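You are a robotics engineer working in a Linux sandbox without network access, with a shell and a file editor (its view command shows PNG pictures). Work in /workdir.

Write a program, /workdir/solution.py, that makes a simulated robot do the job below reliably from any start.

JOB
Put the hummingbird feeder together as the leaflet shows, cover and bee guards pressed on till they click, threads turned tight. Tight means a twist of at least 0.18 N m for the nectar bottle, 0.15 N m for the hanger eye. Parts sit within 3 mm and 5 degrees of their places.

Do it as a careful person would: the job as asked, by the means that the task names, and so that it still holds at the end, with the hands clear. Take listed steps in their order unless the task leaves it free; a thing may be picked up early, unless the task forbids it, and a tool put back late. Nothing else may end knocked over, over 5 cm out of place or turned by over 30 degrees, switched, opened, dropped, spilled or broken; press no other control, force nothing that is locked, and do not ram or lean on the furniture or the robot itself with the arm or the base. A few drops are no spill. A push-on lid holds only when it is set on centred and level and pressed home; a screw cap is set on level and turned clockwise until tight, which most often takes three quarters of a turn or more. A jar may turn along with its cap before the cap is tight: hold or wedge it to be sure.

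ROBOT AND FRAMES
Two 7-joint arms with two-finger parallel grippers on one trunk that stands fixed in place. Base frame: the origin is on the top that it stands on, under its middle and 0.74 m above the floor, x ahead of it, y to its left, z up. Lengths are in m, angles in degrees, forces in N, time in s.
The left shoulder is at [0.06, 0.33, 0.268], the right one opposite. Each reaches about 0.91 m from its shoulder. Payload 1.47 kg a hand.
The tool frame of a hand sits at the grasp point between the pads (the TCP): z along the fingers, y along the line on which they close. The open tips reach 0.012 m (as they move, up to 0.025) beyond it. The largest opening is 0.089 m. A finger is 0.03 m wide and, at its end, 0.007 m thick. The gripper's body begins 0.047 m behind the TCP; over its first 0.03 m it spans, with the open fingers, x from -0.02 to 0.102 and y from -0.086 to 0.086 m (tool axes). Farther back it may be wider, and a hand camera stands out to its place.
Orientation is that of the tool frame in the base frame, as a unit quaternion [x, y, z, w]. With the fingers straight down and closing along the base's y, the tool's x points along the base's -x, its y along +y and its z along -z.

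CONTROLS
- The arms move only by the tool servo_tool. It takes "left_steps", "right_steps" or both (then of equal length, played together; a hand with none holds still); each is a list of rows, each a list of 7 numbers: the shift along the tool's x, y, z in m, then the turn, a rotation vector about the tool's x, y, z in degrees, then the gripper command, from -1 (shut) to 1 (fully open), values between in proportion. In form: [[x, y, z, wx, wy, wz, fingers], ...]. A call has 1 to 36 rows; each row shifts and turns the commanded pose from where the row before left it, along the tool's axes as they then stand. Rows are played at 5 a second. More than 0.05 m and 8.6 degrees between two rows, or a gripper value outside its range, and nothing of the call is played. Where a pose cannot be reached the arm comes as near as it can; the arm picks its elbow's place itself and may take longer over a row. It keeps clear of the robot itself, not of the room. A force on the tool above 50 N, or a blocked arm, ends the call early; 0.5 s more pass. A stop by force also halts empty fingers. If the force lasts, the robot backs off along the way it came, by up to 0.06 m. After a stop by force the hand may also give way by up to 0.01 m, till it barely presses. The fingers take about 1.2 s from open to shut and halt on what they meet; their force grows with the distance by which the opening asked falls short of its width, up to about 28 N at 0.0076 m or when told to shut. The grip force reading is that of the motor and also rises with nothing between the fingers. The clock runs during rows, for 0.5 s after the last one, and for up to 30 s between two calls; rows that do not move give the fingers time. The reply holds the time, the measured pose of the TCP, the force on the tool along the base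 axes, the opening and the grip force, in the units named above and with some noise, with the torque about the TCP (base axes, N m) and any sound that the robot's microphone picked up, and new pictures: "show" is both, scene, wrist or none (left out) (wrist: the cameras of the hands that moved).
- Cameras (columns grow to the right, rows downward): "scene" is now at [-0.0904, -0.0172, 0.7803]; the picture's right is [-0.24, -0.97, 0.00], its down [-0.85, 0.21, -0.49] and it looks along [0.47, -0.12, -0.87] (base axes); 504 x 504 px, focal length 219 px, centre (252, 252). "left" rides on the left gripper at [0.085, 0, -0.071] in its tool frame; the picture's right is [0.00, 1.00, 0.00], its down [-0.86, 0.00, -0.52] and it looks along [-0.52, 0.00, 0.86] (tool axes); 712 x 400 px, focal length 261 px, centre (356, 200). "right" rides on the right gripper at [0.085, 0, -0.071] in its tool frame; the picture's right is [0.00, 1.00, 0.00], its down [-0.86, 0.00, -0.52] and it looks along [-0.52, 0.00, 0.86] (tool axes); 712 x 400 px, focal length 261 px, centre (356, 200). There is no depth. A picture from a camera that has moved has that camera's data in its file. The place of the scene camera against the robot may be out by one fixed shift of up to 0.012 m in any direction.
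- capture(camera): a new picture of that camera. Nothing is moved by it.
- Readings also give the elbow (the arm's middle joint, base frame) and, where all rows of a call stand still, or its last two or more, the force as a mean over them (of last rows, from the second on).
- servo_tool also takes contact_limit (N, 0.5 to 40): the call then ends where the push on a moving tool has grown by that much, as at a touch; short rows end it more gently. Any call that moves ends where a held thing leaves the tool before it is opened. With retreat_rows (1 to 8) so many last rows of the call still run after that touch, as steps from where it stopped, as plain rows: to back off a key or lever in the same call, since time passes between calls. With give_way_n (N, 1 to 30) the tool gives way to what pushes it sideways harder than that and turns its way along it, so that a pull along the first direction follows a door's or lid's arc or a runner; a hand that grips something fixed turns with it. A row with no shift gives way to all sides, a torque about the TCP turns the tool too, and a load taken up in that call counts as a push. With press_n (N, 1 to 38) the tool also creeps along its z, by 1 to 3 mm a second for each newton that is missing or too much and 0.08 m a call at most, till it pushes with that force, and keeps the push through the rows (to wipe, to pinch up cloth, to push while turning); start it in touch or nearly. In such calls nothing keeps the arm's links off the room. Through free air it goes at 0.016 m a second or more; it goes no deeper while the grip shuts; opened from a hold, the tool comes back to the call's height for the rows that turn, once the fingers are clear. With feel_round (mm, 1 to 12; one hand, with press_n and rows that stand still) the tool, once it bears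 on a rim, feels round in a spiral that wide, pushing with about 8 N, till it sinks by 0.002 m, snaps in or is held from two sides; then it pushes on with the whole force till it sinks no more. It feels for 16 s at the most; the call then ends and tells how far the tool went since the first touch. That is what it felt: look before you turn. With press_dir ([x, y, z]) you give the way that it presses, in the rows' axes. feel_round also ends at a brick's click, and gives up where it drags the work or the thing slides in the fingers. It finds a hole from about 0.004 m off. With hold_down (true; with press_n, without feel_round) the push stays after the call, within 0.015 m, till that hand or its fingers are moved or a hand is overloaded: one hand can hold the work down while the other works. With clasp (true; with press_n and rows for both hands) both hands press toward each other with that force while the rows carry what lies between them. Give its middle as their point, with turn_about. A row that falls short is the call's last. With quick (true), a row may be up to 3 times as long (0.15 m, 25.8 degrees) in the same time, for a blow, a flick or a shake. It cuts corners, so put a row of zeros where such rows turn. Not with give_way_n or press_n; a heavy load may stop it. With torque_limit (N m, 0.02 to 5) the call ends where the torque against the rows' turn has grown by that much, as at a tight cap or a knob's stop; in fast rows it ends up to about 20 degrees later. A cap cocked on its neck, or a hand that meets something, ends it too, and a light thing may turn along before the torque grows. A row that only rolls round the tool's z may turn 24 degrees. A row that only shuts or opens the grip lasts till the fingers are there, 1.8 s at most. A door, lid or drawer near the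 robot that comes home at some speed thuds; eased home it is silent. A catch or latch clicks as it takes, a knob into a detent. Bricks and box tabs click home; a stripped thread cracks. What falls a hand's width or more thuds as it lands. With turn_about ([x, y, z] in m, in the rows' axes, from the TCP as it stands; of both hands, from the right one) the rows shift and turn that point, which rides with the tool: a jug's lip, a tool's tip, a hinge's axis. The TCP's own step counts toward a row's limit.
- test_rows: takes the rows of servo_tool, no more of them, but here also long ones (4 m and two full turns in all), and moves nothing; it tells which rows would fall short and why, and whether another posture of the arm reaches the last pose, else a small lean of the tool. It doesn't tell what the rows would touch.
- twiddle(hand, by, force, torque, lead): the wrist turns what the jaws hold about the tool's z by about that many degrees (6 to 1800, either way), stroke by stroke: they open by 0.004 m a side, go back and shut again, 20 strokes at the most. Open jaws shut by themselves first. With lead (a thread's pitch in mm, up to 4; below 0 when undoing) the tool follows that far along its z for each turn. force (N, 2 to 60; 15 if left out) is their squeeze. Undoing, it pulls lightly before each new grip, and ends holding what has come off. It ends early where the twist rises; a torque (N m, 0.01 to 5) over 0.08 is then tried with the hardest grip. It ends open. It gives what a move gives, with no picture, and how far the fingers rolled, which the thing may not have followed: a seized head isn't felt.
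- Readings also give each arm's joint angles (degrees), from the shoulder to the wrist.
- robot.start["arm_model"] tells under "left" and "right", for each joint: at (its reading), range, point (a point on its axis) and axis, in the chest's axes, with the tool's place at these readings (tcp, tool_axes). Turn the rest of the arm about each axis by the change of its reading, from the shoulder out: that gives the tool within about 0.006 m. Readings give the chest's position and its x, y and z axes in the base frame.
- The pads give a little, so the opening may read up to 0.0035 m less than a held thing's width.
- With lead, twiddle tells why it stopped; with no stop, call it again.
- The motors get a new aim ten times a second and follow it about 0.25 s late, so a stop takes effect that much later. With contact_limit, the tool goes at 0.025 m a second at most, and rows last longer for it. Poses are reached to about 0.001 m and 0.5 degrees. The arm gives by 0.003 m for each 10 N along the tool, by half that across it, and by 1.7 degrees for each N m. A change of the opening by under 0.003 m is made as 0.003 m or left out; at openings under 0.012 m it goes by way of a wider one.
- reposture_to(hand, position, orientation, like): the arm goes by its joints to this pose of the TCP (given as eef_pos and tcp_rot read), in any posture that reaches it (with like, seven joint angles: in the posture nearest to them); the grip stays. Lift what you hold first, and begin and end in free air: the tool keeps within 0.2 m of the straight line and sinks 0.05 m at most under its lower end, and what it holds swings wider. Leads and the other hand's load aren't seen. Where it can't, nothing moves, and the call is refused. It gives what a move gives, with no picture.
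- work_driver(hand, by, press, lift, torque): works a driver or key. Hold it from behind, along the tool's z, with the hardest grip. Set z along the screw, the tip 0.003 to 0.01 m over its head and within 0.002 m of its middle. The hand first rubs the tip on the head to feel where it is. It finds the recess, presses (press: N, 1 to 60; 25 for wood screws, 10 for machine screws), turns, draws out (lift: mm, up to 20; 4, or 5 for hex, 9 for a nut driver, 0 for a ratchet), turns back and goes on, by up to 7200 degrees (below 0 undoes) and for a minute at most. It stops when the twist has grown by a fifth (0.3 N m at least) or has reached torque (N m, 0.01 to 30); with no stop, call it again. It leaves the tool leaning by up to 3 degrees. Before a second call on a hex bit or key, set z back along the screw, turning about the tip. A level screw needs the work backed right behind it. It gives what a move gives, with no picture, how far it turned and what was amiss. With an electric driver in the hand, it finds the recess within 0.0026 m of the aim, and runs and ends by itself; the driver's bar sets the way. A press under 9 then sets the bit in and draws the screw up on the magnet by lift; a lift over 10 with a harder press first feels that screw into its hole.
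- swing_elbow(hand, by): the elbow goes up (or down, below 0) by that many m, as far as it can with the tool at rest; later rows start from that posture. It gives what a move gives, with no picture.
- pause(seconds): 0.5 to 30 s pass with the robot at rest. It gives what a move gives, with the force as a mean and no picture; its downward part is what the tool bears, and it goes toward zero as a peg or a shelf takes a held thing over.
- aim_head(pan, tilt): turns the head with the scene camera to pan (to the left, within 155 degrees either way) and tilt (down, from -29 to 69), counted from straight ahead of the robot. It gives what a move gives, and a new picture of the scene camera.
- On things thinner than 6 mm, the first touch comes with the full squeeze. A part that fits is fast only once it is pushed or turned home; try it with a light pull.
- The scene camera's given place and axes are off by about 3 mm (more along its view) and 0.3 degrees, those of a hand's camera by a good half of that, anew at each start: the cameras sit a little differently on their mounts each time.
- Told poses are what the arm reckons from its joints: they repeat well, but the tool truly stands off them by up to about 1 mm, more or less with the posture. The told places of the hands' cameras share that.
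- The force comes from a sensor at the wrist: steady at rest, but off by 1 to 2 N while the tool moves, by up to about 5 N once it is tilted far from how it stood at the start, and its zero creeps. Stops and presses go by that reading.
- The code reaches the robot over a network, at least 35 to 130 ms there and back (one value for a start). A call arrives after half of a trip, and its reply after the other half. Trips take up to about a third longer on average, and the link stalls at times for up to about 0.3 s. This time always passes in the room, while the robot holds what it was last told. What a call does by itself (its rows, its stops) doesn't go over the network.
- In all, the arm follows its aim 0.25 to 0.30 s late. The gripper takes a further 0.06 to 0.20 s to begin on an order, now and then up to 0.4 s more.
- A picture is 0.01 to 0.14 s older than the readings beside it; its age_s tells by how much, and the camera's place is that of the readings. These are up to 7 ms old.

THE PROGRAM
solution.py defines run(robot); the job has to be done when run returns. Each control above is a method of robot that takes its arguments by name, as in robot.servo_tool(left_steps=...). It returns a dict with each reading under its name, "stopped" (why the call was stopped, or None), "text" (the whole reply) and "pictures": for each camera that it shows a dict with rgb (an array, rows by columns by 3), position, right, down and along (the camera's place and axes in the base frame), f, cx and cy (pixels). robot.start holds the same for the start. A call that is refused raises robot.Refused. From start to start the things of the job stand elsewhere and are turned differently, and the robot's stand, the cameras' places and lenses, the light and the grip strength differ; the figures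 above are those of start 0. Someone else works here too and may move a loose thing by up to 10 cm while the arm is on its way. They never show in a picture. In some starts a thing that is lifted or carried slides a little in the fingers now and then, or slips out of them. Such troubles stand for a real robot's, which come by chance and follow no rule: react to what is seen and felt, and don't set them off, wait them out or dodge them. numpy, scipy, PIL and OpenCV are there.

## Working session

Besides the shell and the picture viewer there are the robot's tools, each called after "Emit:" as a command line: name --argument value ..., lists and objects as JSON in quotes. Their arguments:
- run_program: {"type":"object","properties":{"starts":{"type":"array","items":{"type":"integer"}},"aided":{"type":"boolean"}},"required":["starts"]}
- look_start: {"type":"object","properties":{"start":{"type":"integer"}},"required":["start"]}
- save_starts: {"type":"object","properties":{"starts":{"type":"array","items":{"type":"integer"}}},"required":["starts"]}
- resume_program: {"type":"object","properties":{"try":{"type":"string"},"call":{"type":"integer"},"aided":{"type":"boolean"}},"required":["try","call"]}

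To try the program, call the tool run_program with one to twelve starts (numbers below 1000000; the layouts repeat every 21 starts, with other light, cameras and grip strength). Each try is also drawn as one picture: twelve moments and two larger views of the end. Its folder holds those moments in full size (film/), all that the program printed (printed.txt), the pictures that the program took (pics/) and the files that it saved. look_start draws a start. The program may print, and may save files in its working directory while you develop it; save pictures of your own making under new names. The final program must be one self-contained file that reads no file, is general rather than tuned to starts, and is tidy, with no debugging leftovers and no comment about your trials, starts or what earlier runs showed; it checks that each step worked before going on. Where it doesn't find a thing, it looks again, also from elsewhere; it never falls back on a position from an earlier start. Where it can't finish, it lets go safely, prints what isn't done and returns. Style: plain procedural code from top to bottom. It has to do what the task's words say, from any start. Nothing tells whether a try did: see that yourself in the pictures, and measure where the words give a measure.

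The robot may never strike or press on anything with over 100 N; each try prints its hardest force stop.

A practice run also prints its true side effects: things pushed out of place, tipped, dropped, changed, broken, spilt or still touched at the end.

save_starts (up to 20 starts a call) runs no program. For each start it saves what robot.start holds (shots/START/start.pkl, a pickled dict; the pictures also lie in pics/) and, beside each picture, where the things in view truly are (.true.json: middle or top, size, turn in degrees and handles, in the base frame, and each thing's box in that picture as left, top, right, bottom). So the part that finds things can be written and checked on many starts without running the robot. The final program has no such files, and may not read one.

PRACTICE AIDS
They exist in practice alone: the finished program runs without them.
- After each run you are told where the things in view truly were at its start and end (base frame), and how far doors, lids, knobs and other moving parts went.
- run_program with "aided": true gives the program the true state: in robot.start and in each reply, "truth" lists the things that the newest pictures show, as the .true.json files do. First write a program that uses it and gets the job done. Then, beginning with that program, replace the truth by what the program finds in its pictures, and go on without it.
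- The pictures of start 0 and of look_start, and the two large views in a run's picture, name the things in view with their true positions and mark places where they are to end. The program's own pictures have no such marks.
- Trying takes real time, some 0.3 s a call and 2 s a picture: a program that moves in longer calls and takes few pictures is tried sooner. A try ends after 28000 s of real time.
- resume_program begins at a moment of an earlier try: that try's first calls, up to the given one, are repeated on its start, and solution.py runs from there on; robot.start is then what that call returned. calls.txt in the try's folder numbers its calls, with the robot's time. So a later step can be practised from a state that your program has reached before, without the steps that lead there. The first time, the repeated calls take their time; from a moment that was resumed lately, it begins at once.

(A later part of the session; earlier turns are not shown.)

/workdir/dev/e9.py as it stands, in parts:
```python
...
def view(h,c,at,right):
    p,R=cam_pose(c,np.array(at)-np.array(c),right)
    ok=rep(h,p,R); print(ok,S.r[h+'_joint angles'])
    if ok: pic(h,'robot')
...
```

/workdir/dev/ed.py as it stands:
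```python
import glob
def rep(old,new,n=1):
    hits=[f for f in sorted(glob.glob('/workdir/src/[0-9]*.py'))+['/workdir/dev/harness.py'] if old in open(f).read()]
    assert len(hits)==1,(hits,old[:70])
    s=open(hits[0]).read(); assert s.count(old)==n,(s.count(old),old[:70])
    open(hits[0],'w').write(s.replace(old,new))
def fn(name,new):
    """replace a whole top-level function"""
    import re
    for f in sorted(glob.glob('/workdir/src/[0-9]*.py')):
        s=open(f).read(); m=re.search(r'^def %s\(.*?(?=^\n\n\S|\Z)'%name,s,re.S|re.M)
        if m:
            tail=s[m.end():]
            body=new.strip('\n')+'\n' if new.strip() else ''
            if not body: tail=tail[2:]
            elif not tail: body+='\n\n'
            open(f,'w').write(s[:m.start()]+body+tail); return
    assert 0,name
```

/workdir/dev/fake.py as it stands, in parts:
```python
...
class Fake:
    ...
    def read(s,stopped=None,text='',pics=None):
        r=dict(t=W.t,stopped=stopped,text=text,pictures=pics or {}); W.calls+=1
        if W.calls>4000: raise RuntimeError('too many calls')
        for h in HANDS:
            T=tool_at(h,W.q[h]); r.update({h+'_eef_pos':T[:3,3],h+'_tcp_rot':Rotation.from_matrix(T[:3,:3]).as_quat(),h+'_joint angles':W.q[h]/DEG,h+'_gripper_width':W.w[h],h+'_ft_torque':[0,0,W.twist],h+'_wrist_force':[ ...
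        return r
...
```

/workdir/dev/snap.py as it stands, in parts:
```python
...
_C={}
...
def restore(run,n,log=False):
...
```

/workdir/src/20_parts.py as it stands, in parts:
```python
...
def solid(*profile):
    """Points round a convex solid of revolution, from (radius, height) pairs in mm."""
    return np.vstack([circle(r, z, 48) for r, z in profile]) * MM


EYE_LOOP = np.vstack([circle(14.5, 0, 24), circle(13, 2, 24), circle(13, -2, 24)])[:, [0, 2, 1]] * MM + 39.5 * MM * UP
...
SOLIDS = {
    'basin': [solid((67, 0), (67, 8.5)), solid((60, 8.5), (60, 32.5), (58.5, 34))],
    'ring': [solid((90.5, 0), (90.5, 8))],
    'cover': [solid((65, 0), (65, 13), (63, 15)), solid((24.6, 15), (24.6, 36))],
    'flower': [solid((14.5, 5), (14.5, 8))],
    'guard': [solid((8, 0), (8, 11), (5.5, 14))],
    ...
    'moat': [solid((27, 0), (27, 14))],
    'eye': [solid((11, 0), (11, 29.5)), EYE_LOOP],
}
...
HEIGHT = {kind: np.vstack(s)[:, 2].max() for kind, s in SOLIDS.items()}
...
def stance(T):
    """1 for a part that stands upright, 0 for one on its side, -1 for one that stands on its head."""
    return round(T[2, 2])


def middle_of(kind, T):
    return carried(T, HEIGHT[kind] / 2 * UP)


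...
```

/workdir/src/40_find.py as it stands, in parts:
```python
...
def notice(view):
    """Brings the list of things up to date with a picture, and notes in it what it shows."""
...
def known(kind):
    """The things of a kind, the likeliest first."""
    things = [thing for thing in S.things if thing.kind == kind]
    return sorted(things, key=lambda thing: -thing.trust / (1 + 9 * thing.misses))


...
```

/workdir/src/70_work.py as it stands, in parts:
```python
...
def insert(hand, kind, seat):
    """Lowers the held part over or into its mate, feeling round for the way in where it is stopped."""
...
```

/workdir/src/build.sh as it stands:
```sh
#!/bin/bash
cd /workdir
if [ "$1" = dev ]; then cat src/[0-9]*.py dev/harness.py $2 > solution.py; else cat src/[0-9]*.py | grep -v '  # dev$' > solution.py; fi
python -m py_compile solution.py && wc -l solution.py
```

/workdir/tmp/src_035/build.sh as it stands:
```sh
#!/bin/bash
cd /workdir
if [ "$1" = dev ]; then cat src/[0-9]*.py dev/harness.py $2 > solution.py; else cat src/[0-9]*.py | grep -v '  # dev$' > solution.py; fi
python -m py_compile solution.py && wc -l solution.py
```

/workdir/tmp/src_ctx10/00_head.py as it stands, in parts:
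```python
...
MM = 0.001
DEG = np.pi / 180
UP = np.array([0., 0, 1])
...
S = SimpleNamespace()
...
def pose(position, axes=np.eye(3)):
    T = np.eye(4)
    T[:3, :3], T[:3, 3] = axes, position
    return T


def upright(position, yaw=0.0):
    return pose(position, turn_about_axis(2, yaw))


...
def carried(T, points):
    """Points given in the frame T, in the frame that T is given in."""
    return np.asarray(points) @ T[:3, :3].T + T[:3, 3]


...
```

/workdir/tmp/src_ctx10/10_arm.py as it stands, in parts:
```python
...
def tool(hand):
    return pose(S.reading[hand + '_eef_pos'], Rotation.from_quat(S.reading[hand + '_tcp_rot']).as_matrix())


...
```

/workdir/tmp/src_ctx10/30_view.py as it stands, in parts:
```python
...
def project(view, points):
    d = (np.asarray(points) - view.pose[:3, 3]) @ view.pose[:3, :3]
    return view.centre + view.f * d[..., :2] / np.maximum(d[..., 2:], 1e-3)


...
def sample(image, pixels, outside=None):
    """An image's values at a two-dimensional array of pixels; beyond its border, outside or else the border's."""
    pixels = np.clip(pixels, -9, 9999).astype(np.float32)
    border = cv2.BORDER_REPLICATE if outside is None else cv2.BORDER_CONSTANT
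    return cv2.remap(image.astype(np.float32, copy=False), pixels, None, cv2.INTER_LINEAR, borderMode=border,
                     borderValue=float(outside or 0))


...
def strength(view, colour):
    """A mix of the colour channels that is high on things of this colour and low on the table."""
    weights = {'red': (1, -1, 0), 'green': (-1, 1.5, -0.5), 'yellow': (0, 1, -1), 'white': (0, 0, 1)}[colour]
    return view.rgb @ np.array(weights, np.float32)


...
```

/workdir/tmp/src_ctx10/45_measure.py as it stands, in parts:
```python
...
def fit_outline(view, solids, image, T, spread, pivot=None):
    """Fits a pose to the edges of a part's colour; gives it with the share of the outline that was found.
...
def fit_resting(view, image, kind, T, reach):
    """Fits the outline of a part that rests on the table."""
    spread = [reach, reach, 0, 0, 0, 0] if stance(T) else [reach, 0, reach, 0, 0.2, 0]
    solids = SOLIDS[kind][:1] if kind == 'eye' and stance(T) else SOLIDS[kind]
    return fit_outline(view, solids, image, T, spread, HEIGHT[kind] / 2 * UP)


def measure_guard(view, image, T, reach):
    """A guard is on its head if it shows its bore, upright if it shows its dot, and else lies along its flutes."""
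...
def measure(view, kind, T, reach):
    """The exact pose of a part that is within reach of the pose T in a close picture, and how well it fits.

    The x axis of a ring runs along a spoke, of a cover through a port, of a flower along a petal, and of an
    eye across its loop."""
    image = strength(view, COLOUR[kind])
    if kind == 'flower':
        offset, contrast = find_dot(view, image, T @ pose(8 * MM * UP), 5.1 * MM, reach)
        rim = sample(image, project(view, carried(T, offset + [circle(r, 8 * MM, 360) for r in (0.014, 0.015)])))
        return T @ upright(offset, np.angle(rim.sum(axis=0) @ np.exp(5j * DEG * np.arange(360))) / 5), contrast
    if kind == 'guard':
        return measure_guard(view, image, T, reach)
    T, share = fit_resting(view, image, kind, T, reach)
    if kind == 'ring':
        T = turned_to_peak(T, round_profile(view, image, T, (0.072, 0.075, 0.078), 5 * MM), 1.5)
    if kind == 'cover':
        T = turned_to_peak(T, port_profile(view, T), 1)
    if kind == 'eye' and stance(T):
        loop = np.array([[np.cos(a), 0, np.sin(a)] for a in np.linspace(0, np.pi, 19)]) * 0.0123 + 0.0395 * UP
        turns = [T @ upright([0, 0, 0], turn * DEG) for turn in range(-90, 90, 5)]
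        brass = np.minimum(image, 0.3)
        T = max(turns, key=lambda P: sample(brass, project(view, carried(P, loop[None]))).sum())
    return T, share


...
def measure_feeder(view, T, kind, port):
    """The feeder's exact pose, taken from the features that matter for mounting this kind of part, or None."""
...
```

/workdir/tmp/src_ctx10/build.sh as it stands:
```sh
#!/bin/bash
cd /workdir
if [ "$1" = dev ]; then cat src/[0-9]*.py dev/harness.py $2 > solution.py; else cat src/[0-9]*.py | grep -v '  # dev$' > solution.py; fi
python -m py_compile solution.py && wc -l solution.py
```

```bash
cd /workdir; python - <<'E'
import sys; sys.path.insert(0,'dev')
from ed import *
rep("'eye': [solid((11, 0), (11, 29.5)), EYE_LOOP]","'eye': [solid((11, 0), (11, 25.5), (9.5, 27)), EYE_LOOP]")
rep("""    solids = SOLIDS[kind][:1] if kind == 'eye' and stance(T) else SOLIDS[kind]
    return fit_outline(view, solids, image, T, spread, HEIGHT[kind] / 2 * UP)""","""    return fit_outline(view, SOLIDS[kind], image, T, spread, HEIGHT[kind] / 2 * UP)""")
rep("""    if kind == 'eye' and stance(T):
        loop = np.array([[np.cos(a), 0, np.sin(a)] for a in np.linspace(0, np.pi, 19)]) * 0.0123 + 0.0395 * UP
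        turns = [T @ upright([0, 0, 0], turn * DEG) for turn in range(-90, 90, 5)]
        brass = np.minimum(image, 0.3)
        T = max(turns, key=lambda P: sample(brass, project(view, carried(P, loop[None]))).sum())
""","")
rep("""        return measure_guard(view, image, T, reach)
""","""        return measure_guard(view, image, T, reach)
    if kind == 'eye' and stance(T):
        brass, turns = image / (view.rgb[..., 1] + 0.1), [T @ upright([0, 0, 0], k * 30 * DEG) for k in range(-3, 3)]
        return max((fit_outline(view, SOLIDS[kind], brass, P, [reach, reach, 0, 0, 0, 0.2]) for P in turns),
                   key=lambda fit: fit[1])
""")
E
src/build.sh dev; cd dev; cat > /tmp/b.py <<'E'
exec(open('snap.py').read())
import re
R=[];L=[]
OLD=[solid((11, 0), (11, 29.5)), EYE_LOOP]; NEW=SOLIDS['eye']
for run in sorted(glob.glob('/workdir/runs/0[3-4]*')):
    if int(os.path.basename(run)[:3]) not in (34,35,43,44) or not os.path.exists(run+'/snap.pkl') or not os.path.exists(run+'/log.txt'): continue
    txt=open(run+'/log.txt').read()
    for m in re.finditer(r' p(\d+) stud share',txt):
        v=restore(run,int(m.group(1))); notice(v)
        tr=[t for t in (v.truth or []) if t['name']=='nectar bottle']
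        T=measure_feeder(v,upright(known('basin')[0].pose[:3,3],S.feeder_yaw),S.held.kind,0)
        if T is None or not tr: continue
        e=(T[:3,3]-np.r_[tr[0]['centre'][:2],0])@v.tool[:3,:3]/MM
        R.append([S.held.kind=='eye',e[0],e[1]])
    for m in re.finditer(r' p(\d+) examine eye',txt):
        v=restore(run,int(m.group(1)))
        tr=[t for t in (v.truth or []) if t['name']=='hanger eye' and t.get('tilt')>60]
        th=[t for t in S.things if t.kind=='eye']
        if not tr or not th or stance(th[0].pose): continue
        row=[]
        for sol,norm in ((OLD,0),(NEW,0),(NEW,1)):
            SOLIDS['eye']=sol
            im=strength(v,'yellow')
            T,sh=fit_resting(v,im/(v.rgb[...,1]+0.1) if norm else im,'eye',th[0].pose,0.006)
            e=(middle_of('eye',T)-tr[0]['centre'])@T[:3,:3]/MM
            row+=[e[0],e[2],sh]
        SOLIDS['eye']=NEW
        L.append(row)
    _C.clear()
R=np.array(R);L=np.array(L); np.set_printoptions(linewidth=200,precision=2,suppress=True)
for k in (0,1): print(k,np.median(R[R[:,0]==k,1:],axis=0),R[R[:,0]==k,1:].std(axis=0))
print(np.median(L,axis=0),L.std(axis=0),L.min(axis=0),L.max(axis=0),sep='\n'); print(L[L[:,[2,5,8]].min(axis=1)<0.6])
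E
timeout 560 python /tmp/b.py
```

```text
2429 solution.py
0 [ 0.59 -0.01] [0.53 0.49]
1 [0.55 0.29] [0.47 0.55]
[-0.02 -0.61  0.98 -0.01 -0.62  0.97 -0.13 -0.38  0.94]
[0.5  0.6  0.07 0.5  0.6  0.08 0.48 0.61 0.07]
[-1.01 -1.41  0.7  -1.05 -1.45  0.67 -1.32 -1.4   0.65]
[1.64 1.78 1.   1.56 1.8  1.   1.34 1.77 1.  ]
[]
```

```bash
cd /workdir; src/build.sh dev; cd dev; timeout 570 python fake.py 2 6 21:29 2>&1 | tail -14
```

```text
2429 solution.py
2 ok n=15 t=756 cpu=49 high=0.27 shifts=5 search=0  
6 ok n=15 t=768 cpu=66 high=0.31 shifts=5 search=0  
21 ok n=15 t=735 cpu=41 high=0.29 shifts=4 search=0  
22 ok n=15 t=1471 cpu=241 high=0.63 shifts=22 search=0  {'no free way for the right arm': 4, 'the eye cannot be gripped from above': 2}
23 ok n=15 t=749 cpu=53 high=0.28 shifts=4 search=0 {'leaflet': -0.003} 
24 ok n=15 t=865 cpu=69 high=0.37 shifts=5 search=0  {'the flower needs another grip': 1}
25 ok n=15 t=697 cpu=46 high=0.34 shifts=3 search=0 {'fixed': -0.001} 
26 ok n=15 t=663 cpu=34 high=0.30 shifts=3 search=0  
27 ok n=15 t=842 cpu=61 high=0.36 shifts=5 search=0  
28 ok n=15 t=817 cpu=65 high=0.30 shifts=5 search=0  
```

```bash
cd /workdir; src/build.sh dev dev/drop.py
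```

```text
2456 solution.py
```

Emit:
run_program --starts '[189,190,191,192,193,194,195,196,197,198]' --aided true

```text
start 189: the program ran to its end; ended at 1237 s after 784 calls; force stops 0; side effects: none; picture: runs/047_start189/film.png
truly, at the start (base frame, m): feeder basin middle [0.509, -0.17, 0.017], turned 33.0 degrees; perch ring middle [0.288, -0.11, 0.006], turned -87.0 degrees; feeder flower middle [0.156, -0.229, 0.004], turned 169.0 degrees; feeder flower middle [0.265, -0.376, 0.004], turned 72.0 degrees; feeder flower middle [0.361, -0.286, 0.004], turned 151.0 degrees; feeder flower middle [0.265, -0.281, 0.004], turned 80.0 degrees; feeder flower middle [0.552, -0.028, 0.004], turned 5.0 degrees; ant moat middle [0.039, -0.171, 0.007], turned -146.0 degrees; feeder cover middle [0.768, -0.244, 0.018], turned 148.0 degrees; bee guard middle [0.422, -0.308, 0.007], turned 10.0 degrees; bee guard middle [0.505, -0.011, 0.007], turned 177.0 degrees; bee guard middle [0.927, -0.304, 0.007], turned -139.0 degrees; bee guard middle [0.647, -0.177, 0.007], turned 167.0 degrees; bee guard middle [0.522, -0.333, 0.007], turned -23.0 degrees; nectar bottle middle [0.655, 0.048, 0.026], turned -119.0 degrees; hanger eye middle [0.781, -0.028, 0.011], turned -66.0 degrees
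truly, at the end (base frame, m): feeder basin middle [0.508, -0.17, 0.017], turned 23.0 degrees; perch ring middle [0.507, -0.169, 0.014], turned -100.0 degrees; feeder flower middle [0.467, -0.19, 0.042], turned 79.0 degrees; feeder flower middle [0.514, -0.216, 0.042], turned 79.0 degrees; feeder flower middle [0.53, -0.129, 0.042], turned 150.0 degrees; feeder flower middle [0.476, -0.136, 0.042], turned 6.0 degrees; feeder flower middle [0.553, -0.178, 0.042], turned 7.0 degrees; ant moat middle [0.508, -0.17, 0.18], turned -31.0 degrees; feeder cover middle [0.508, -0.17, 0.041], turned 116.0 degrees; bee guard middle [0.529, -0.129, 0.053], turned 27.0 degrees; bee guard middle [0.466, -0.19, 0.053], turned -157.0 degrees; bee guard middle [0.476, -0.136, 0.053], turned 157.0 degrees; bee guard middle [0.553, -0.178, 0.053], turned 143.0 degrees; bee guard middle [0.514, -0.215, 0.053], turned 12.0 degrees; nectar bottle middle [0.508, -0.17, 0.113], turned 76.0 degrees; hanger eye middle [0.508, -0.17, 0.204], turned -73.0 degrees
Setback: the cover slipped.
Setback: the flower slipped.
Setback: the flower slipped.
Setback: the guard slipped.
Setback: the guard slipped.
Setback: the grip on the guard is 0 mm wide.
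Setback: the moat slipped.
The feeder is assembled.
t 1236.9 calls 784 pics 85 cpu 91

start 190: the program ran to its end; ended at 1209 s after 765 calls; force stops 0; side effects: none; picture: runs/047_start190/film.png
truly, at the start (base frame, m): feeder basin middle [0.313, -0.165, 0.017], turned 45.0 degrees; perch ring middle [0.445, -0.325, 0.006], turned 15.0 degrees; feeder flower middle [0.59, -0.229, 0.004], turned 142.0 degrees; feeder flower middle [0.516, -0.16, 0.004], turned -122.0 degrees; feeder flower middle [0.491, -0.536, 0.004], turned -96.0 degrees; feeder flower middle [0.421, 0.015, 0.004], turned 114.0 degrees; feeder flower middle [0.213, -0.238, 0.004], turned -117.0 degrees; ant moat middle [0.615, -0.551, 0.007], turned -27.0 degrees; feeder cover middle [0.085, -0.146, 0.018], turned -46.0 degrees; bee guard middle [0.277, 0.167, 0.007], turned 31.0 degrees; bee guard middle [0.251, 0.097, 0.007], turned -14.0 degrees; bee guard middle [0.321, 0.139, 0.007], turned 89.0 degrees; bee guard middle [0.374, 0.034, 0.007], turned 8.0 degrees; nectar bottle middle [0.081, 0.167, 0.026], turned 99.0 degrees; hanger eye middle [0.292, 0.021, 0.011], turned -141.0 degrees; leaflet middle [0.247, -0.546, 0.133], turned 130.0 degrees
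truly, at the end (base frame, m): feeder basin middle [0.524, -0.376, 0.017], turned -125.0 degrees; perch ring middle [0.525, -0.377, 0.014], turned -140.0 degrees; feeder flower middle [0.5, -0.416, 0.042], turned -141.0 degrees; feeder flower middle [0.567, -0.359, 0.042], turned 39.0 degrees; feeder flower middle [0.48, -0.365, 0.042], turned 110.0 degrees; feeder flower middle [0.555, -0.411, 0.042], turned -104.0 degrees; feeder flower middle [0.521, -0.331, 0.042], turned 38.0 degrees; ant moat middle [0.525, -0.376, 0.18], turned -70.0 degrees; feeder cover middle [0.524, -0.376, 0.041], turned 148.0 degrees; bee guard middle [0.554, -0.411, 0.053], turned -161.0 degrees; bee guard middle [0.567, -0.359, 0.053], turned -57.0 degrees; bee guard middle [0.521, -0.33, 0.053], turned -174.0 degrees; nectar bottle middle [0.524, -0.376, 0.113], turned -24.0 degrees; hanger eye middle [0.524, -0.376, 0.204], turned -153.0 degrees; leaflet middle [0.247, -0.546, 0.133], turned 130.0 degrees
Setback: the cover slipped.
Setback: the flower slipped.
Setback: the flower slipped.
Setback: the flower did not go home.
Setback: the guard slipped.
Setback: the eye slipped.
The feeder is assembled.
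t 1208.6 calls 765 pics 81 cpu 87

start 191: the program ran to its end; ended at 1227 s after 797 calls; force stops 0; side effects: none; picture: runs/047_start191/film.png
truly, at the start (base frame, m): feeder basin middle [0.349, 0.042, 0.017], turned -158.0 degrees; perch ring middle [0.642, 0.122, 0.006], turned 170.0 degrees; feeder flower middle [0.739, 0.353, 0.004], turned -77.0 degrees; feeder flower middle [0.801, 0.056, 0.004], turned 178.0 degrees; feeder flower middle [0.647, 0.286, 0.004], turned 136.0 degrees; feeder flower middle [0.505, 0.213, 0.004], turned -12.0 degrees; feeder flower middle [0.322, 0.251, 0.004], turned 14.0 degrees; ant moat middle [0.876, 0.193, 0.007], turned -107.0 degrees; feeder cover middle [0.131, 0.168, 0.018], turned -95.0 degrees; bee guard middle [0.51, 0.278, 0.007], turned -34.0 degrees; bee guard middle [0.385, 0.238, 0.007], turned -28.0 degrees; bee guard middle [0.376, 0.157, 0.007], turned 72.0 degrees; nectar bottle middle [0.24, 0.249, 0.026], turned 93.0 degrees; leaflet middle [0.698, -0.158, 0.133], turned -175.0 degrees
truly, at the end (base frame, m): feeder basin middle [0.349, 0.041, 0.017], turned -158.0 degrees; perch ring middle [0.348, 0.04, 0.014], turned 173.0 degrees; feeder flower middle [0.326, 0.081, 0.042], turned -150.0 degrees; feeder flower middle [0.379, 0.075, 0.042], turned 66.0 degrees; feeder flower middle [0.303, 0.032, 0.042], turned -7.0 degrees; feeder flower middle [0.39, 0.022, 0.042], turned 66.0 degrees; feeder flower middle [0.344, -0.004, 0.042], turned 102.0 degrees; ant moat middle [0.876, 0.193, 0.007], turned -107.0 degrees; feeder cover middle [0.349, 0.041, 0.041], turned -114.0 degrees; bee guard middle [0.326, 0.081, 0.053], turned -135.0 degrees; bee guard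 middle [0.38, 0.075, 0.053], turned -36.0 degrees; bee guard middle [0.344, -0.004, 0.053], turned -27.0 degrees; bee guard middle [0.391, 0.022, 0.053], turned -89.0 degrees; bee guard middle [0.304, 0.032, 0.053], turned 95.0 degrees; nectar bottle middle [0.164, 0.304, 0.026], turned -31.0 degrees; hanger eye middle [0.194, 0.386, 0.011], turned -95.0 degrees
Setback: the flower slipped.
Setback: the flower slipped.
Setback: the guard slipped.
Setback: the guard slipped.
Setback: the guard lies otherwise than it seemed.
Setback: the bottle slipped.
Setback: the guard lies otherwise than it seemed.
Setback: the guard lies otherwise than it seemed.
Setback: the left arm did not get through.
Setback: the left arm did not get through.
Setback: the left arm did not get through.
Setback: the left arm did not get through.
Setback: the left arm did not get through.
Setback: the bottle is out of reach.
Setback: the left arm did not get through.
Setback: the bottle is out of reach.
Setback: the left arm did not get through.
Setback: the left arm did not get through.
Setback: the bottle needs another grip.
Setback: the left arm did not get through.
Setback: the left arm did not get through.
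Setback: the left arm did not get through.
Setback: the left arm did not get through.
Not done: bottle, moat, eye
t 1227.1 calls 797 pics 109 cpu 228

start 192: the program ran to its end; ended at 1383 s after 957 calls; force stops 0; side effects: none; picture: runs/047_start192/film.png
truly, at the start (base frame, m): feeder basin middle [0.213, -0.46, 0.017], turned -147.0 degrees; perch ring middle [0.291, -0.127, 0.006], turned -160.0 degrees; feeder flower middle [-0.017, -0.201, 0.004], turned -123.0 degrees; feeder flower middle [0.055, -0.206, 0.004], turned 166.0 degrees; feeder flower middle [0.174, -0.238, 0.004], turned -11.0 degrees; feeder flower middle [0.129, -0.052, 0.004], turned -179.0 degrees; feeder flower middle [0.306, -0.346, 0.004], turned -160.0 degrees; ant moat middle [0.092, 0.057, 0.007], turned 51.0 degrees; feeder cover middle [0.474, -0.274, 0.018], turned -165.0 degrees; bee guard middle [0.604, -0.327, 0.007], turned -18.0 degrees; bee guard middle [0.621, -0.384, 0.007], turned -19.0 degrees; bee guard middle [0.513, -0.481, 0.007], turned 41.0 degrees; bee guard middle [0.346, -0.51, 0.007], turned -71.0 degrees; bee guard middle [0.407, -0.504, 0.007], turned -138.0 degrees; nectar bottle middle [0.697, -0.621, 0.026], turned -161.0 degrees; hanger eye middle [0.492, -0.742, 0.011], turned -78.0 degrees
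truly, at the end (base frame, m): feeder basin middle [0.304, -0.182, 0.017], turned -56.0 degrees; perch ring middle [0.304, -0.182, 0.014], turned -65.0 degrees; feeder flower middle [0.279, -0.22, 0.042], turned 110.0 degrees; feeder flower middle [0.333, -0.219, 0.042], turned -176.0 degrees; feeder flower middle [0.26, -0.17, 0.042], turned 74.0 degrees; feeder flower middle [0.231, -0.023, 0.014], turned -90.0 degrees; feeder flower middle [0.302, -0.137, 0.042], turned -175.0 degrees; ant moat middle [0.092, 0.057, 0.007], turned 51.0 degrees; feeder cover middle [0.304, -0.182, 0.041], turned -70.0 degrees; bee guard middle [0.604, -0.327, 0.007], turned -18.0 degrees; bee guard middle [0.621, -0.384, 0.007], turned -19.0 degrees; bee guard middle [0.513, -0.481, 0.007], turned 41.0 degrees; bee guard middle [0.346, -0.51, 0.007], turned -71.0 degrees; bee guard middle [0.36, -0.486, 0.007], turned -154.0 degrees; nectar bottle middle [0.469, -0.255, 0.076], turned 109.0 degrees; hanger eye middle [0.492, -0.742, 0.011], turned -78.0 degrees
Setback: the ring slipped.
Setback: the flower needs another grip.
Setback: the flower slipped.
Setback: the flower slipped.
Setback: the flower slipped.
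Setback: the flower needs another grip.
Setback: the flower needs another grip.
Setback: the flower needs another grip.
Setback: the flower is not where it was.
Setback: the flower is not where it was.
Setback: the right arm did not get through.
Setback: the flower is not where it was.
Setback: the flower is not where it was.
Setback: the flower is not where it was.
Setback: the grip on the flower is 8 mm wide.
Setback: the flower is not where it was.
Setback: the flower is not where it was.
Setback: the bottle lies otherwise than it seemed.
Setback: the flower is not where it was.
Setback: the flower is not where it was.
Setback: the flower is not where it was.
Setback: the grip on the flower is 8 mm wide.
Setback: the flower is not where it was.
Setback: the flower is not where it was.
Setback: the flower does not go on.
Setback: the flower is not where it was.
Not done: flower, guard, guard, guard, guard, guard, bottle, moat, eye
t 1383.1 calls 957 pics 186 cpu 157

start 193: the program ran to its end; ended at 1189 s after 769 calls; force stops 0; side effects: none; picture: runs/047_start193/film.png
truly, at the start (base frame, m): feeder basin middle [0.32, -0.088, 0.017], turned 134.0 degrees; perch ring middle [0.427, -0.294, 0.006], turned -148.0 degrees; feeder flower middle [0.664, -0.265, 0.004], turned 24.0 degrees; feeder flower middle [0.567, -0.056, 0.004], turned -57.0 degrees; feeder flower middle [0.458, -0.108, 0.004], turned -86.0 degrees; feeder flower middle [0.726, -0.419, 0.004], turned 29.0 degrees; feeder flower middle [0.229, -0.022, 0.004], turned -10.0 degrees; ant moat middle [0.615, -0.177, 0.007], turned -89.0 degrees; feeder cover middle [0.138, -0.184, 0.018], turned 173.0 degrees; bee guard middle [0.533, -0.016, 0.007], turned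 169.0 degrees; bee guard middle [0.225, 0.262, 0.007], turned 118.0 degrees; nectar bottle middle [-0.055, 0.245, 0.026], turned -154.0 degrees; hanger eye middle [0.263, 0.095, 0.011], turned -145.0 degrees; leaflet middle [0.288, -0.502, 0.133], turned 138.0 degrees
truly, at the end (base frame, m): feeder basin middle [0.322, -0.086, 0.017], turned 97.0 degrees; perch ring middle [0.322, -0.086, 0.014], turned -8.0 degrees; feeder flower middle [0.29, -0.118, 0.042], turned 100.0 degrees; feeder flower middle [0.329, -0.041, 0.042], turned -117.0 degrees; feeder flower middle [0.368, -0.078, 0.042], turned -116.0 degrees; feeder flower middle [0.344, -0.126, 0.042], turned -44.0 degrees; feeder flower middle [0.281, -0.065, 0.042], turned -45.0 degrees; ant moat middle [0.323, -0.086, 0.18], turned -80.0 degrees; feeder cover middle [0.322, -0.086, 0.041], turned 136.0 degrees; bee guard middle [0.329, -0.04, 0.053], turned 154.0 degrees; bee guard middle [0.281, -0.065, 0.053], turned -16.0 degrees; bee guard middle [0.29, -0.119, 0.053], turned 9.0 degrees; bee guard middle [0.368, -0.078, 0.053], turned 41.0 degrees; bee guard middle [0.344, -0.127, 0.053], turned -106.0 degrees; nectar bottle middle [0.322, -0.086, 0.113], turned 24.0 degrees; hanger eye middle [0.322, -0.086, 0.204], turned -77.0 degrees
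Setback: the ring slipped.
Setback: the cover slipped.
Setback: the flower slipped.
Setback: the guard slipped.
Setback: the guard lies otherwise than it seemed.
Setback: the guard slipped.
The feeder is assembled.
t 1189.4 calls 769 pics 85 cpu 104

start 194: the program ran to its end; ended at 798 s after 696 calls; force stops 0; side effects: none; picture: runs/047_start194/film.png
truly, at the start (base frame, m): feeder basin middle [0.56, -0.054, 0.017], turned -71.0 degrees; perch ring middle [0.508, -0.335, 0.006], turned 142.0 degrees; feeder flower middle [0.802, -0.264, 0.004], turned -55.0 degrees; feeder flower middle [0.787, -0.344, 0.004], turned -92.0 degrees; feeder flower middle [0.688, -0.388, 0.004], turned 16.0 degrees; feeder flower middle [0.584, -0.215, 0.004], turned 49.0 degrees; feeder flower middle [0.681, -0.203, 0.004], turned 102.0 degrees; ant moat middle [0.783, -0.488, 0.007], turned 17.0 degrees; feeder cover middle [0.3, 0.027, 0.018], turned 140.0 degrees; bee guard middle [0.467, 0.084, 0.007], turned -89.0 degrees; bee guard middle [0.254, 0.152, 0.007], turned 21.0 degrees; bee guard middle [0.403, 0.063, 0.007], turned 138.0 degrees; bee guard middle [0.306, 0.233, 0.007], turned 16.0 degrees; nectar bottle middle [0.373, -0.139, 0.026], turned 49.0 degrees; hanger eye middle [0.232, -0.153, 0.011], turned 93.0 degrees; leaflet middle [0.295, -0.525, 0.133], turned 148.0 degrees
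truly, at the end (base frame, m): feeder basin middle [0.561, -0.054, 0.017], turned -71.0 degrees; perch ring middle [0.562, -0.054, 0.014], turned 175.0 degrees; feeder flower middle [0.802, -0.264, 0.004], turned -55.0 degrees; feeder flower middle [0.787, -0.344, 0.004], turned -92.0 degrees; feeder flower middle [0.688, -0.388, 0.004], turned 16.0 degrees; feeder flower middle [0.584, -0.215, 0.004], turned 49.0 degrees; feeder flower middle [0.681, -0.203, 0.004], turned 102.0 degrees; ant moat middle [0.783, -0.488, 0.007], turned 17.0 degrees; feeder cover middle [0.407, -0.065, 0.045], turned 112.0 degrees; bee guard middle [0.254, 0.152, 0.007], turned 21.0 degrees; bee guard middle [0.403, 0.063, 0.007], turned 138.0 degrees; bee guard middle [0.306, 0.233, 0.007], turned 16.0 degrees; bee guard middle [0.208, 0.221, 0.007], turned -135.0 degrees; nectar bottle middle [0.362, -0.129, 0.026], turned 141.0 degrees; hanger eye middle [0.232, -0.153, 0.011], turned 93.0 degrees; leaflet middle [0.295, -0.525, 0.133], turned 148.0 degrees
Setback: the cover slipped.
Setback: the cover is nowhere to be seen.
Setback: the cover is not where it was.
Setback: the cover is not where it was.
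Setback: the cover is not where it was.
Setback: the cover is not where it was.
Setback: the cover is not where it was.
Setback: the cover is not where it was.
Setback: the cover is not where it was.
Setback: the cover is not where it was.
Setback: the cover is not where it was.
Setback: the cover is nowhere to be seen.
Not done: cover, flower, flower, flower, flower, flower, guard, guard, guard, guard, guard, bottle, moat, eye
t 797.8 calls 696 pics 253 cpu 84

start 195: the program ran to its end; ended at 1325 s after 839 calls; force stops 0; side effects: none; picture: runs/047_start195/film.png
truly, at the start (base frame, m): feeder basin middle [0.331, -0.176, 0.017], turned 123.0 degrees; perch ring middle [0.495, -0.322, 0.006], turned 135.0 degrees; feeder flower middle [0.499, -0.103, 0.004], turned 65.0 degrees; feeder flower middle [0.799, -0.394, 0.004], turned -22.0 degrees; feeder flower middle [0.599, -0.138, 0.004], turned -160.0 degrees; feeder flower middle [0.665, -0.206, 0.004], turned 40.0 degrees; feeder flower middle [0.696, -0.358, 0.004], turned -112.0 degrees; ant moat middle [0.617, -0.454, 0.007], turned 171.0 degrees; feeder cover middle [0.27, 0.062, 0.018], turned -44.0 degrees; bee guard middle [0.483, 0.017, 0.007], turned 80.0 degrees; nectar bottle middle [0.162, -0.121, 0.026], turned -130.0 degrees; hanger eye middle [0.094, 0.137, 0.011], turned -139.0 degrees; leaflet middle [0.352, -0.517, 0.133], turned 134.0 degrees
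truly, at the end (base frame, m): feeder basin middle [0.251, 0.046, 0.017], turned 46.0 degrees; perch ring middle [0.252, 0.046, 0.014], turned -49.0 degrees; feeder flower middle [0.285, 0.077, 0.042], turned -83.0 degrees; feeder flower middle [0.232, 0.087, 0.042], turned -10.0 degrees; feeder flower middle [0.205, 0.04, 0.042], turned 61.0 degrees; feeder flower middle [0.242, 0.0, 0.042], turned -10.0 degrees; feeder flower middle [0.291, 0.023, 0.042], turned -154.0 degrees; ant moat middle [0.252, 0.045, 0.18], turned -102.0 degrees; feeder cover middle [0.251, 0.046, 0.041], turned 97.0 degrees; bee guard middle [0.205, 0.04, 0.053], turned 93.0 degrees; bee guard middle [0.232, 0.087, 0.053], turned 34.0 degrees; bee guard middle [0.285, 0.077, 0.053], turned -57.0 degrees; bee guard middle [0.242, 0.0, 0.053], turned -51.0 degrees; bee guard middle [0.291, 0.023, 0.053], turned -92.0 degrees; nectar bottle middle [0.251, 0.046, 0.113], turned 119.0 degrees; hanger eye middle [0.251, 0.046, 0.204], turned -34.0 degrees
Setback: the ring slipped.
Setback: the cover slipped.
Setback: the flower slipped.
Setback: the guard slipped.
Setback: the guard slipped.
Setback: the guard lies otherwise than it seemed.
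Setback: the bottle is not where it was.
Setback: the moat slipped.
Setback: the grip on the eye is 29 mm wide.
The feeder is assembled.
t 1324.6 calls 839 pics 94 cpu 119

start 196: the program ran to its end; ended at 1196 s after 773 calls; force stops 0; side effects: none; picture: runs/047_start196/film.png
truly, at the start (base frame, m): feeder basin middle [0.33, -0.115, 0.017], turned 42.0 degrees; perch ring middle [0.477, -0.354, 0.006], turned -40.0 degrees; feeder flower middle [0.632, -0.22, 0.004], turned 71.0 degrees; feeder flower middle [0.692, -0.259, 0.004], turned -85.0 degrees; feeder flower middle [0.393, 0.004, 0.004], turned -80.0 degrees; feeder flower middle [0.353, 0.106, 0.004], turned 179.0 degrees; feeder flower middle [0.521, -0.138, 0.004], turned -47.0 degrees; ant moat middle [0.594, -0.454, 0.007], turned 104.0 degrees; feeder cover middle [0.118, -0.174, 0.018], turned 143.0 degrees; bee guard middle [0.406, -0.212, 0.007], turned 99.0 degrees; nectar bottle middle [0.282, 0.01, 0.026], turned 50.0 degrees; hanger eye middle [0.22, 0.1, 0.011], turned -13.0 degrees; leaflet middle [0.315, -0.556, 0.133], turned 139.0 degrees
truly, at the end (base frame, m): feeder basin middle [0.333, -0.112, 0.017], turned 31.0 degrees; perch ring middle [0.334, -0.111, 0.014], turned 91.0 degrees; feeder flower middle [0.317, -0.069, 0.042], turned -160.0 degrees; feeder flower middle [0.371, -0.137, 0.042], turned -87.0 degrees; feeder flower middle [0.321, -0.156, 0.042], turned 22.0 degrees; feeder flower middle [0.287, -0.114, 0.042], turned -123.0 degrees; feeder flower middle [0.369, -0.084, 0.042], turned -160.0 degrees; ant moat middle [0.334, -0.112, 0.18], turned 167.0 degrees; feeder cover middle [0.333, -0.112, 0.041], turned 93.0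 degrees; bee guard middle [0.317, -0.069, 0.053], turned 74.0 degrees; bee guard middle [0.369, -0.083, 0.053], turned -91.0 degrees; bee guard middle [0.371, -0.137, 0.053], turned 102.0 degrees; bee guard middle [0.287, -0.114, 0.053], turned -76.0 degrees; nectar bottle middle [0.333, -0.112, 0.113], turned 163.0 degrees; hanger eye middle [0.333, -0.112, 0.204], turned 76.0 degrees
Setback: the cover slipped.
Setback: the flower slipped.
Setback: the flower slipped.
Setback: the flower slipped.
Setback: the guard slipped.
Setback: the guard slipped.
Setback: the guard lies otherwise than it seemed.
Setback: the moat slipped.
The feeder is assembled.
t 1196.4 calls 773 pics 85 cpu 102

start 197: the program ran to its end; ended at 576 s after 408 calls; force stops 0; side effects: none; picture: runs/047_start197/film.png
truly, at the start (base frame, m): feeder basin middle [0.44, 0.153, 0.017], turned -171.0 degrees; perch ring middle [0.654, 0.11, 0.006], turned -105.0 degrees; feeder flower middle [0.626, 0.341, 0.004], turned -38.0 degrees; feeder flower middle [0.814, 0.214, 0.004], turned -112.0 degrees; feeder flower middle [0.535, 0.265, 0.004], turned 117.0 degrees; feeder flower middle [0.738, 0.3, 0.004], turned -36.0 degrees; feeder flower middle [0.34, 0.357, 0.004], turned 114.0 degrees; ant moat middle [0.864, 0.29, 0.007], turned 93.0 degrees; feeder cover middle [0.232, 0.192, 0.018], turned -3.0 degrees; bee guard middle [0.412, 0.261, 0.007], turned 141.0 degrees; bee guard middle [0.335, 0.304, 0.007], turned -169.0 degrees; nectar bottle middle [0.168, 0.009, 0.026], turned 6.0 degrees; hanger eye middle [0.294, -0.033, 0.011], turned -126.0 degrees; leaflet middle [0.579, -0.209, 0.133], turned 166.0 degrees
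truly, at the end (base frame, m): feeder basin middle [0.44, 0.152, 0.017], turned -172.0 degrees; perch ring middle [0.439, 0.151, 0.014], turned -67.0 degrees; feeder flower middle [0.394, 0.161, 0.042], turned -31.0 degrees; feeder flower middle [0.791, 0.188, 0.014], turned -161.0 degrees; feeder flower middle [0.435, 0.197, 0.042], turned 113.0 degrees; feeder flower middle [0.416, 0.112, 0.042], turned 5.0 degrees; feeder flower middle [0.482, 0.17, 0.042], turned 42.0 degrees; ant moat middle [0.864, 0.29, 0.007], turned 93.0 degrees; feeder cover middle [0.44, 0.152, 0.041], turned 5.0 degrees; bee guard middle [0.412, 0.261, 0.007], turned 141.0 degrees; bee guard middle [0.149, 0.088, 0.007], turned -116.0 degrees; bee guard middle [0.335, 0.304, 0.007], turned -169.0 degrees; nectar bottle middle [0.251, 0.173, 0.076], turned 104.0 degrees; hanger eye middle [0.294, -0.033, 0.011], turned -126.0 degrees; leaflet middle [0.579, -0.209, 0.133], turned 166.0 degrees
Setback: the flower slipped.
Setback: the flower slipped.
Setback: the flower is not where it was.
Setback: the flower is not where it was.
Setback: the flower is not where it was.
Setback: the flower is not where it was.
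Setback: no free way for the left arm.
Setback: the flower is not where it was.
Setback: no place to set the bottle down.
Setback: the bottle slipped.
Setback: the left arm did not get through.
Setback: the flower is not where it was.
Setback: the flower is not where it was.
Setback: the flower is not where it was.
Setback: the flower is not where it was.
Setback: the flower is not where it was.
Setback: the flower is not where it was.
Not done: flower, guard, guard, guard, guard, guard, bottle, moat, eye
t 575.6 calls 408 pics 67 cpu 73

start 198: the program ran to its end; ended at 1241 s after 808 calls; force stops 0; side effects: none; picture: runs/047_start198/film.png
truly, at the start (base frame, m): feeder basin middle [0.411, 0.197, 0.017], turned 24.0 degrees; perch ring middle [0.62, 0.078, 0.006], turned 178.0 degrees; feeder flower middle [0.758, 0.119, 0.004], turned 118.0 degrees; feeder flower middle [0.757, 0.055, 0.004], turned -177.0 degrees; feeder flower middle [0.705, 0.339, 0.004], turned -175.0 degrees; feeder flower middle [0.49, 0.342, 0.004], turned 153.0 degrees; ant moat middle [0.692, 0.227, 0.007], turned 110.0 degrees; feeder cover middle [0.305, -0.075, 0.018], turned 4.0 degrees; nectar bottle middle [0.012, 0.205, 0.026], turned 143.0 degrees; hanger eye middle [0.105, -0.03, 0.011], turned 140.0 degrees; leaflet middle [0.661, -0.165, 0.133], turned 171.0 degrees
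truly, at the end (base frame, m): feeder basin middle [0.414, 0.193, 0.017], turned -10.0 degrees; perch ring middle [0.414, 0.192, 0.014], turned 165.0 degrees; feeder flower middle [0.402, 0.148, 0.042], turned 58.0 degrees; feeder flower middle [0.367, 0.189, 0.042], turned 58.0 degrees; feeder flower middle [0.453, 0.169, 0.042], turned -159.0 degrees; feeder flower middle [0.449, 0.222, 0.042], turned 58.0 degrees; feeder flower middle [0.396, 0.235, 0.042], turned 130.0 degrees; ant moat middle [0.414, 0.192, 0.18], turned 119.0 degrees; feeder cover middle [0.414, 0.193, 0.041], turned 22.0 degrees; bee guard middle [0.368, 0.19, 0.053], turned -88.0 degrees; bee guard middle [0.403, 0.148, 0.053], turned -23.0 degrees; bee guard middle [0.396, 0.236, 0.053], turned 167.0 degrees; bee guard middle [0.449, 0.223, 0.053], turned -101.0 degrees; bee guard middle [0.453, 0.169, 0.053], turned 39.0 degrees; nectar bottle middle [0.414, 0.193, 0.113], turned -151.0 degrees; hanger eye middle [0.414, 0.193, 0.204], turned -171.0 degrees
Setback: the ring slipped.
Setback: the cover slipped.
Setback: the flower slipped.
Setback: the flower slipped.
Setback: no free way for the right arm.
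Setback: the guard slipped.
Setback: the guard slipped.
Setback: the guard lies otherwise than it seemed.
Setback: the right arm did not get through.
Setback: the moat slipped.
The feeder is assembled.
t 1241.1 calls 808 pics 86 cpu 86
```

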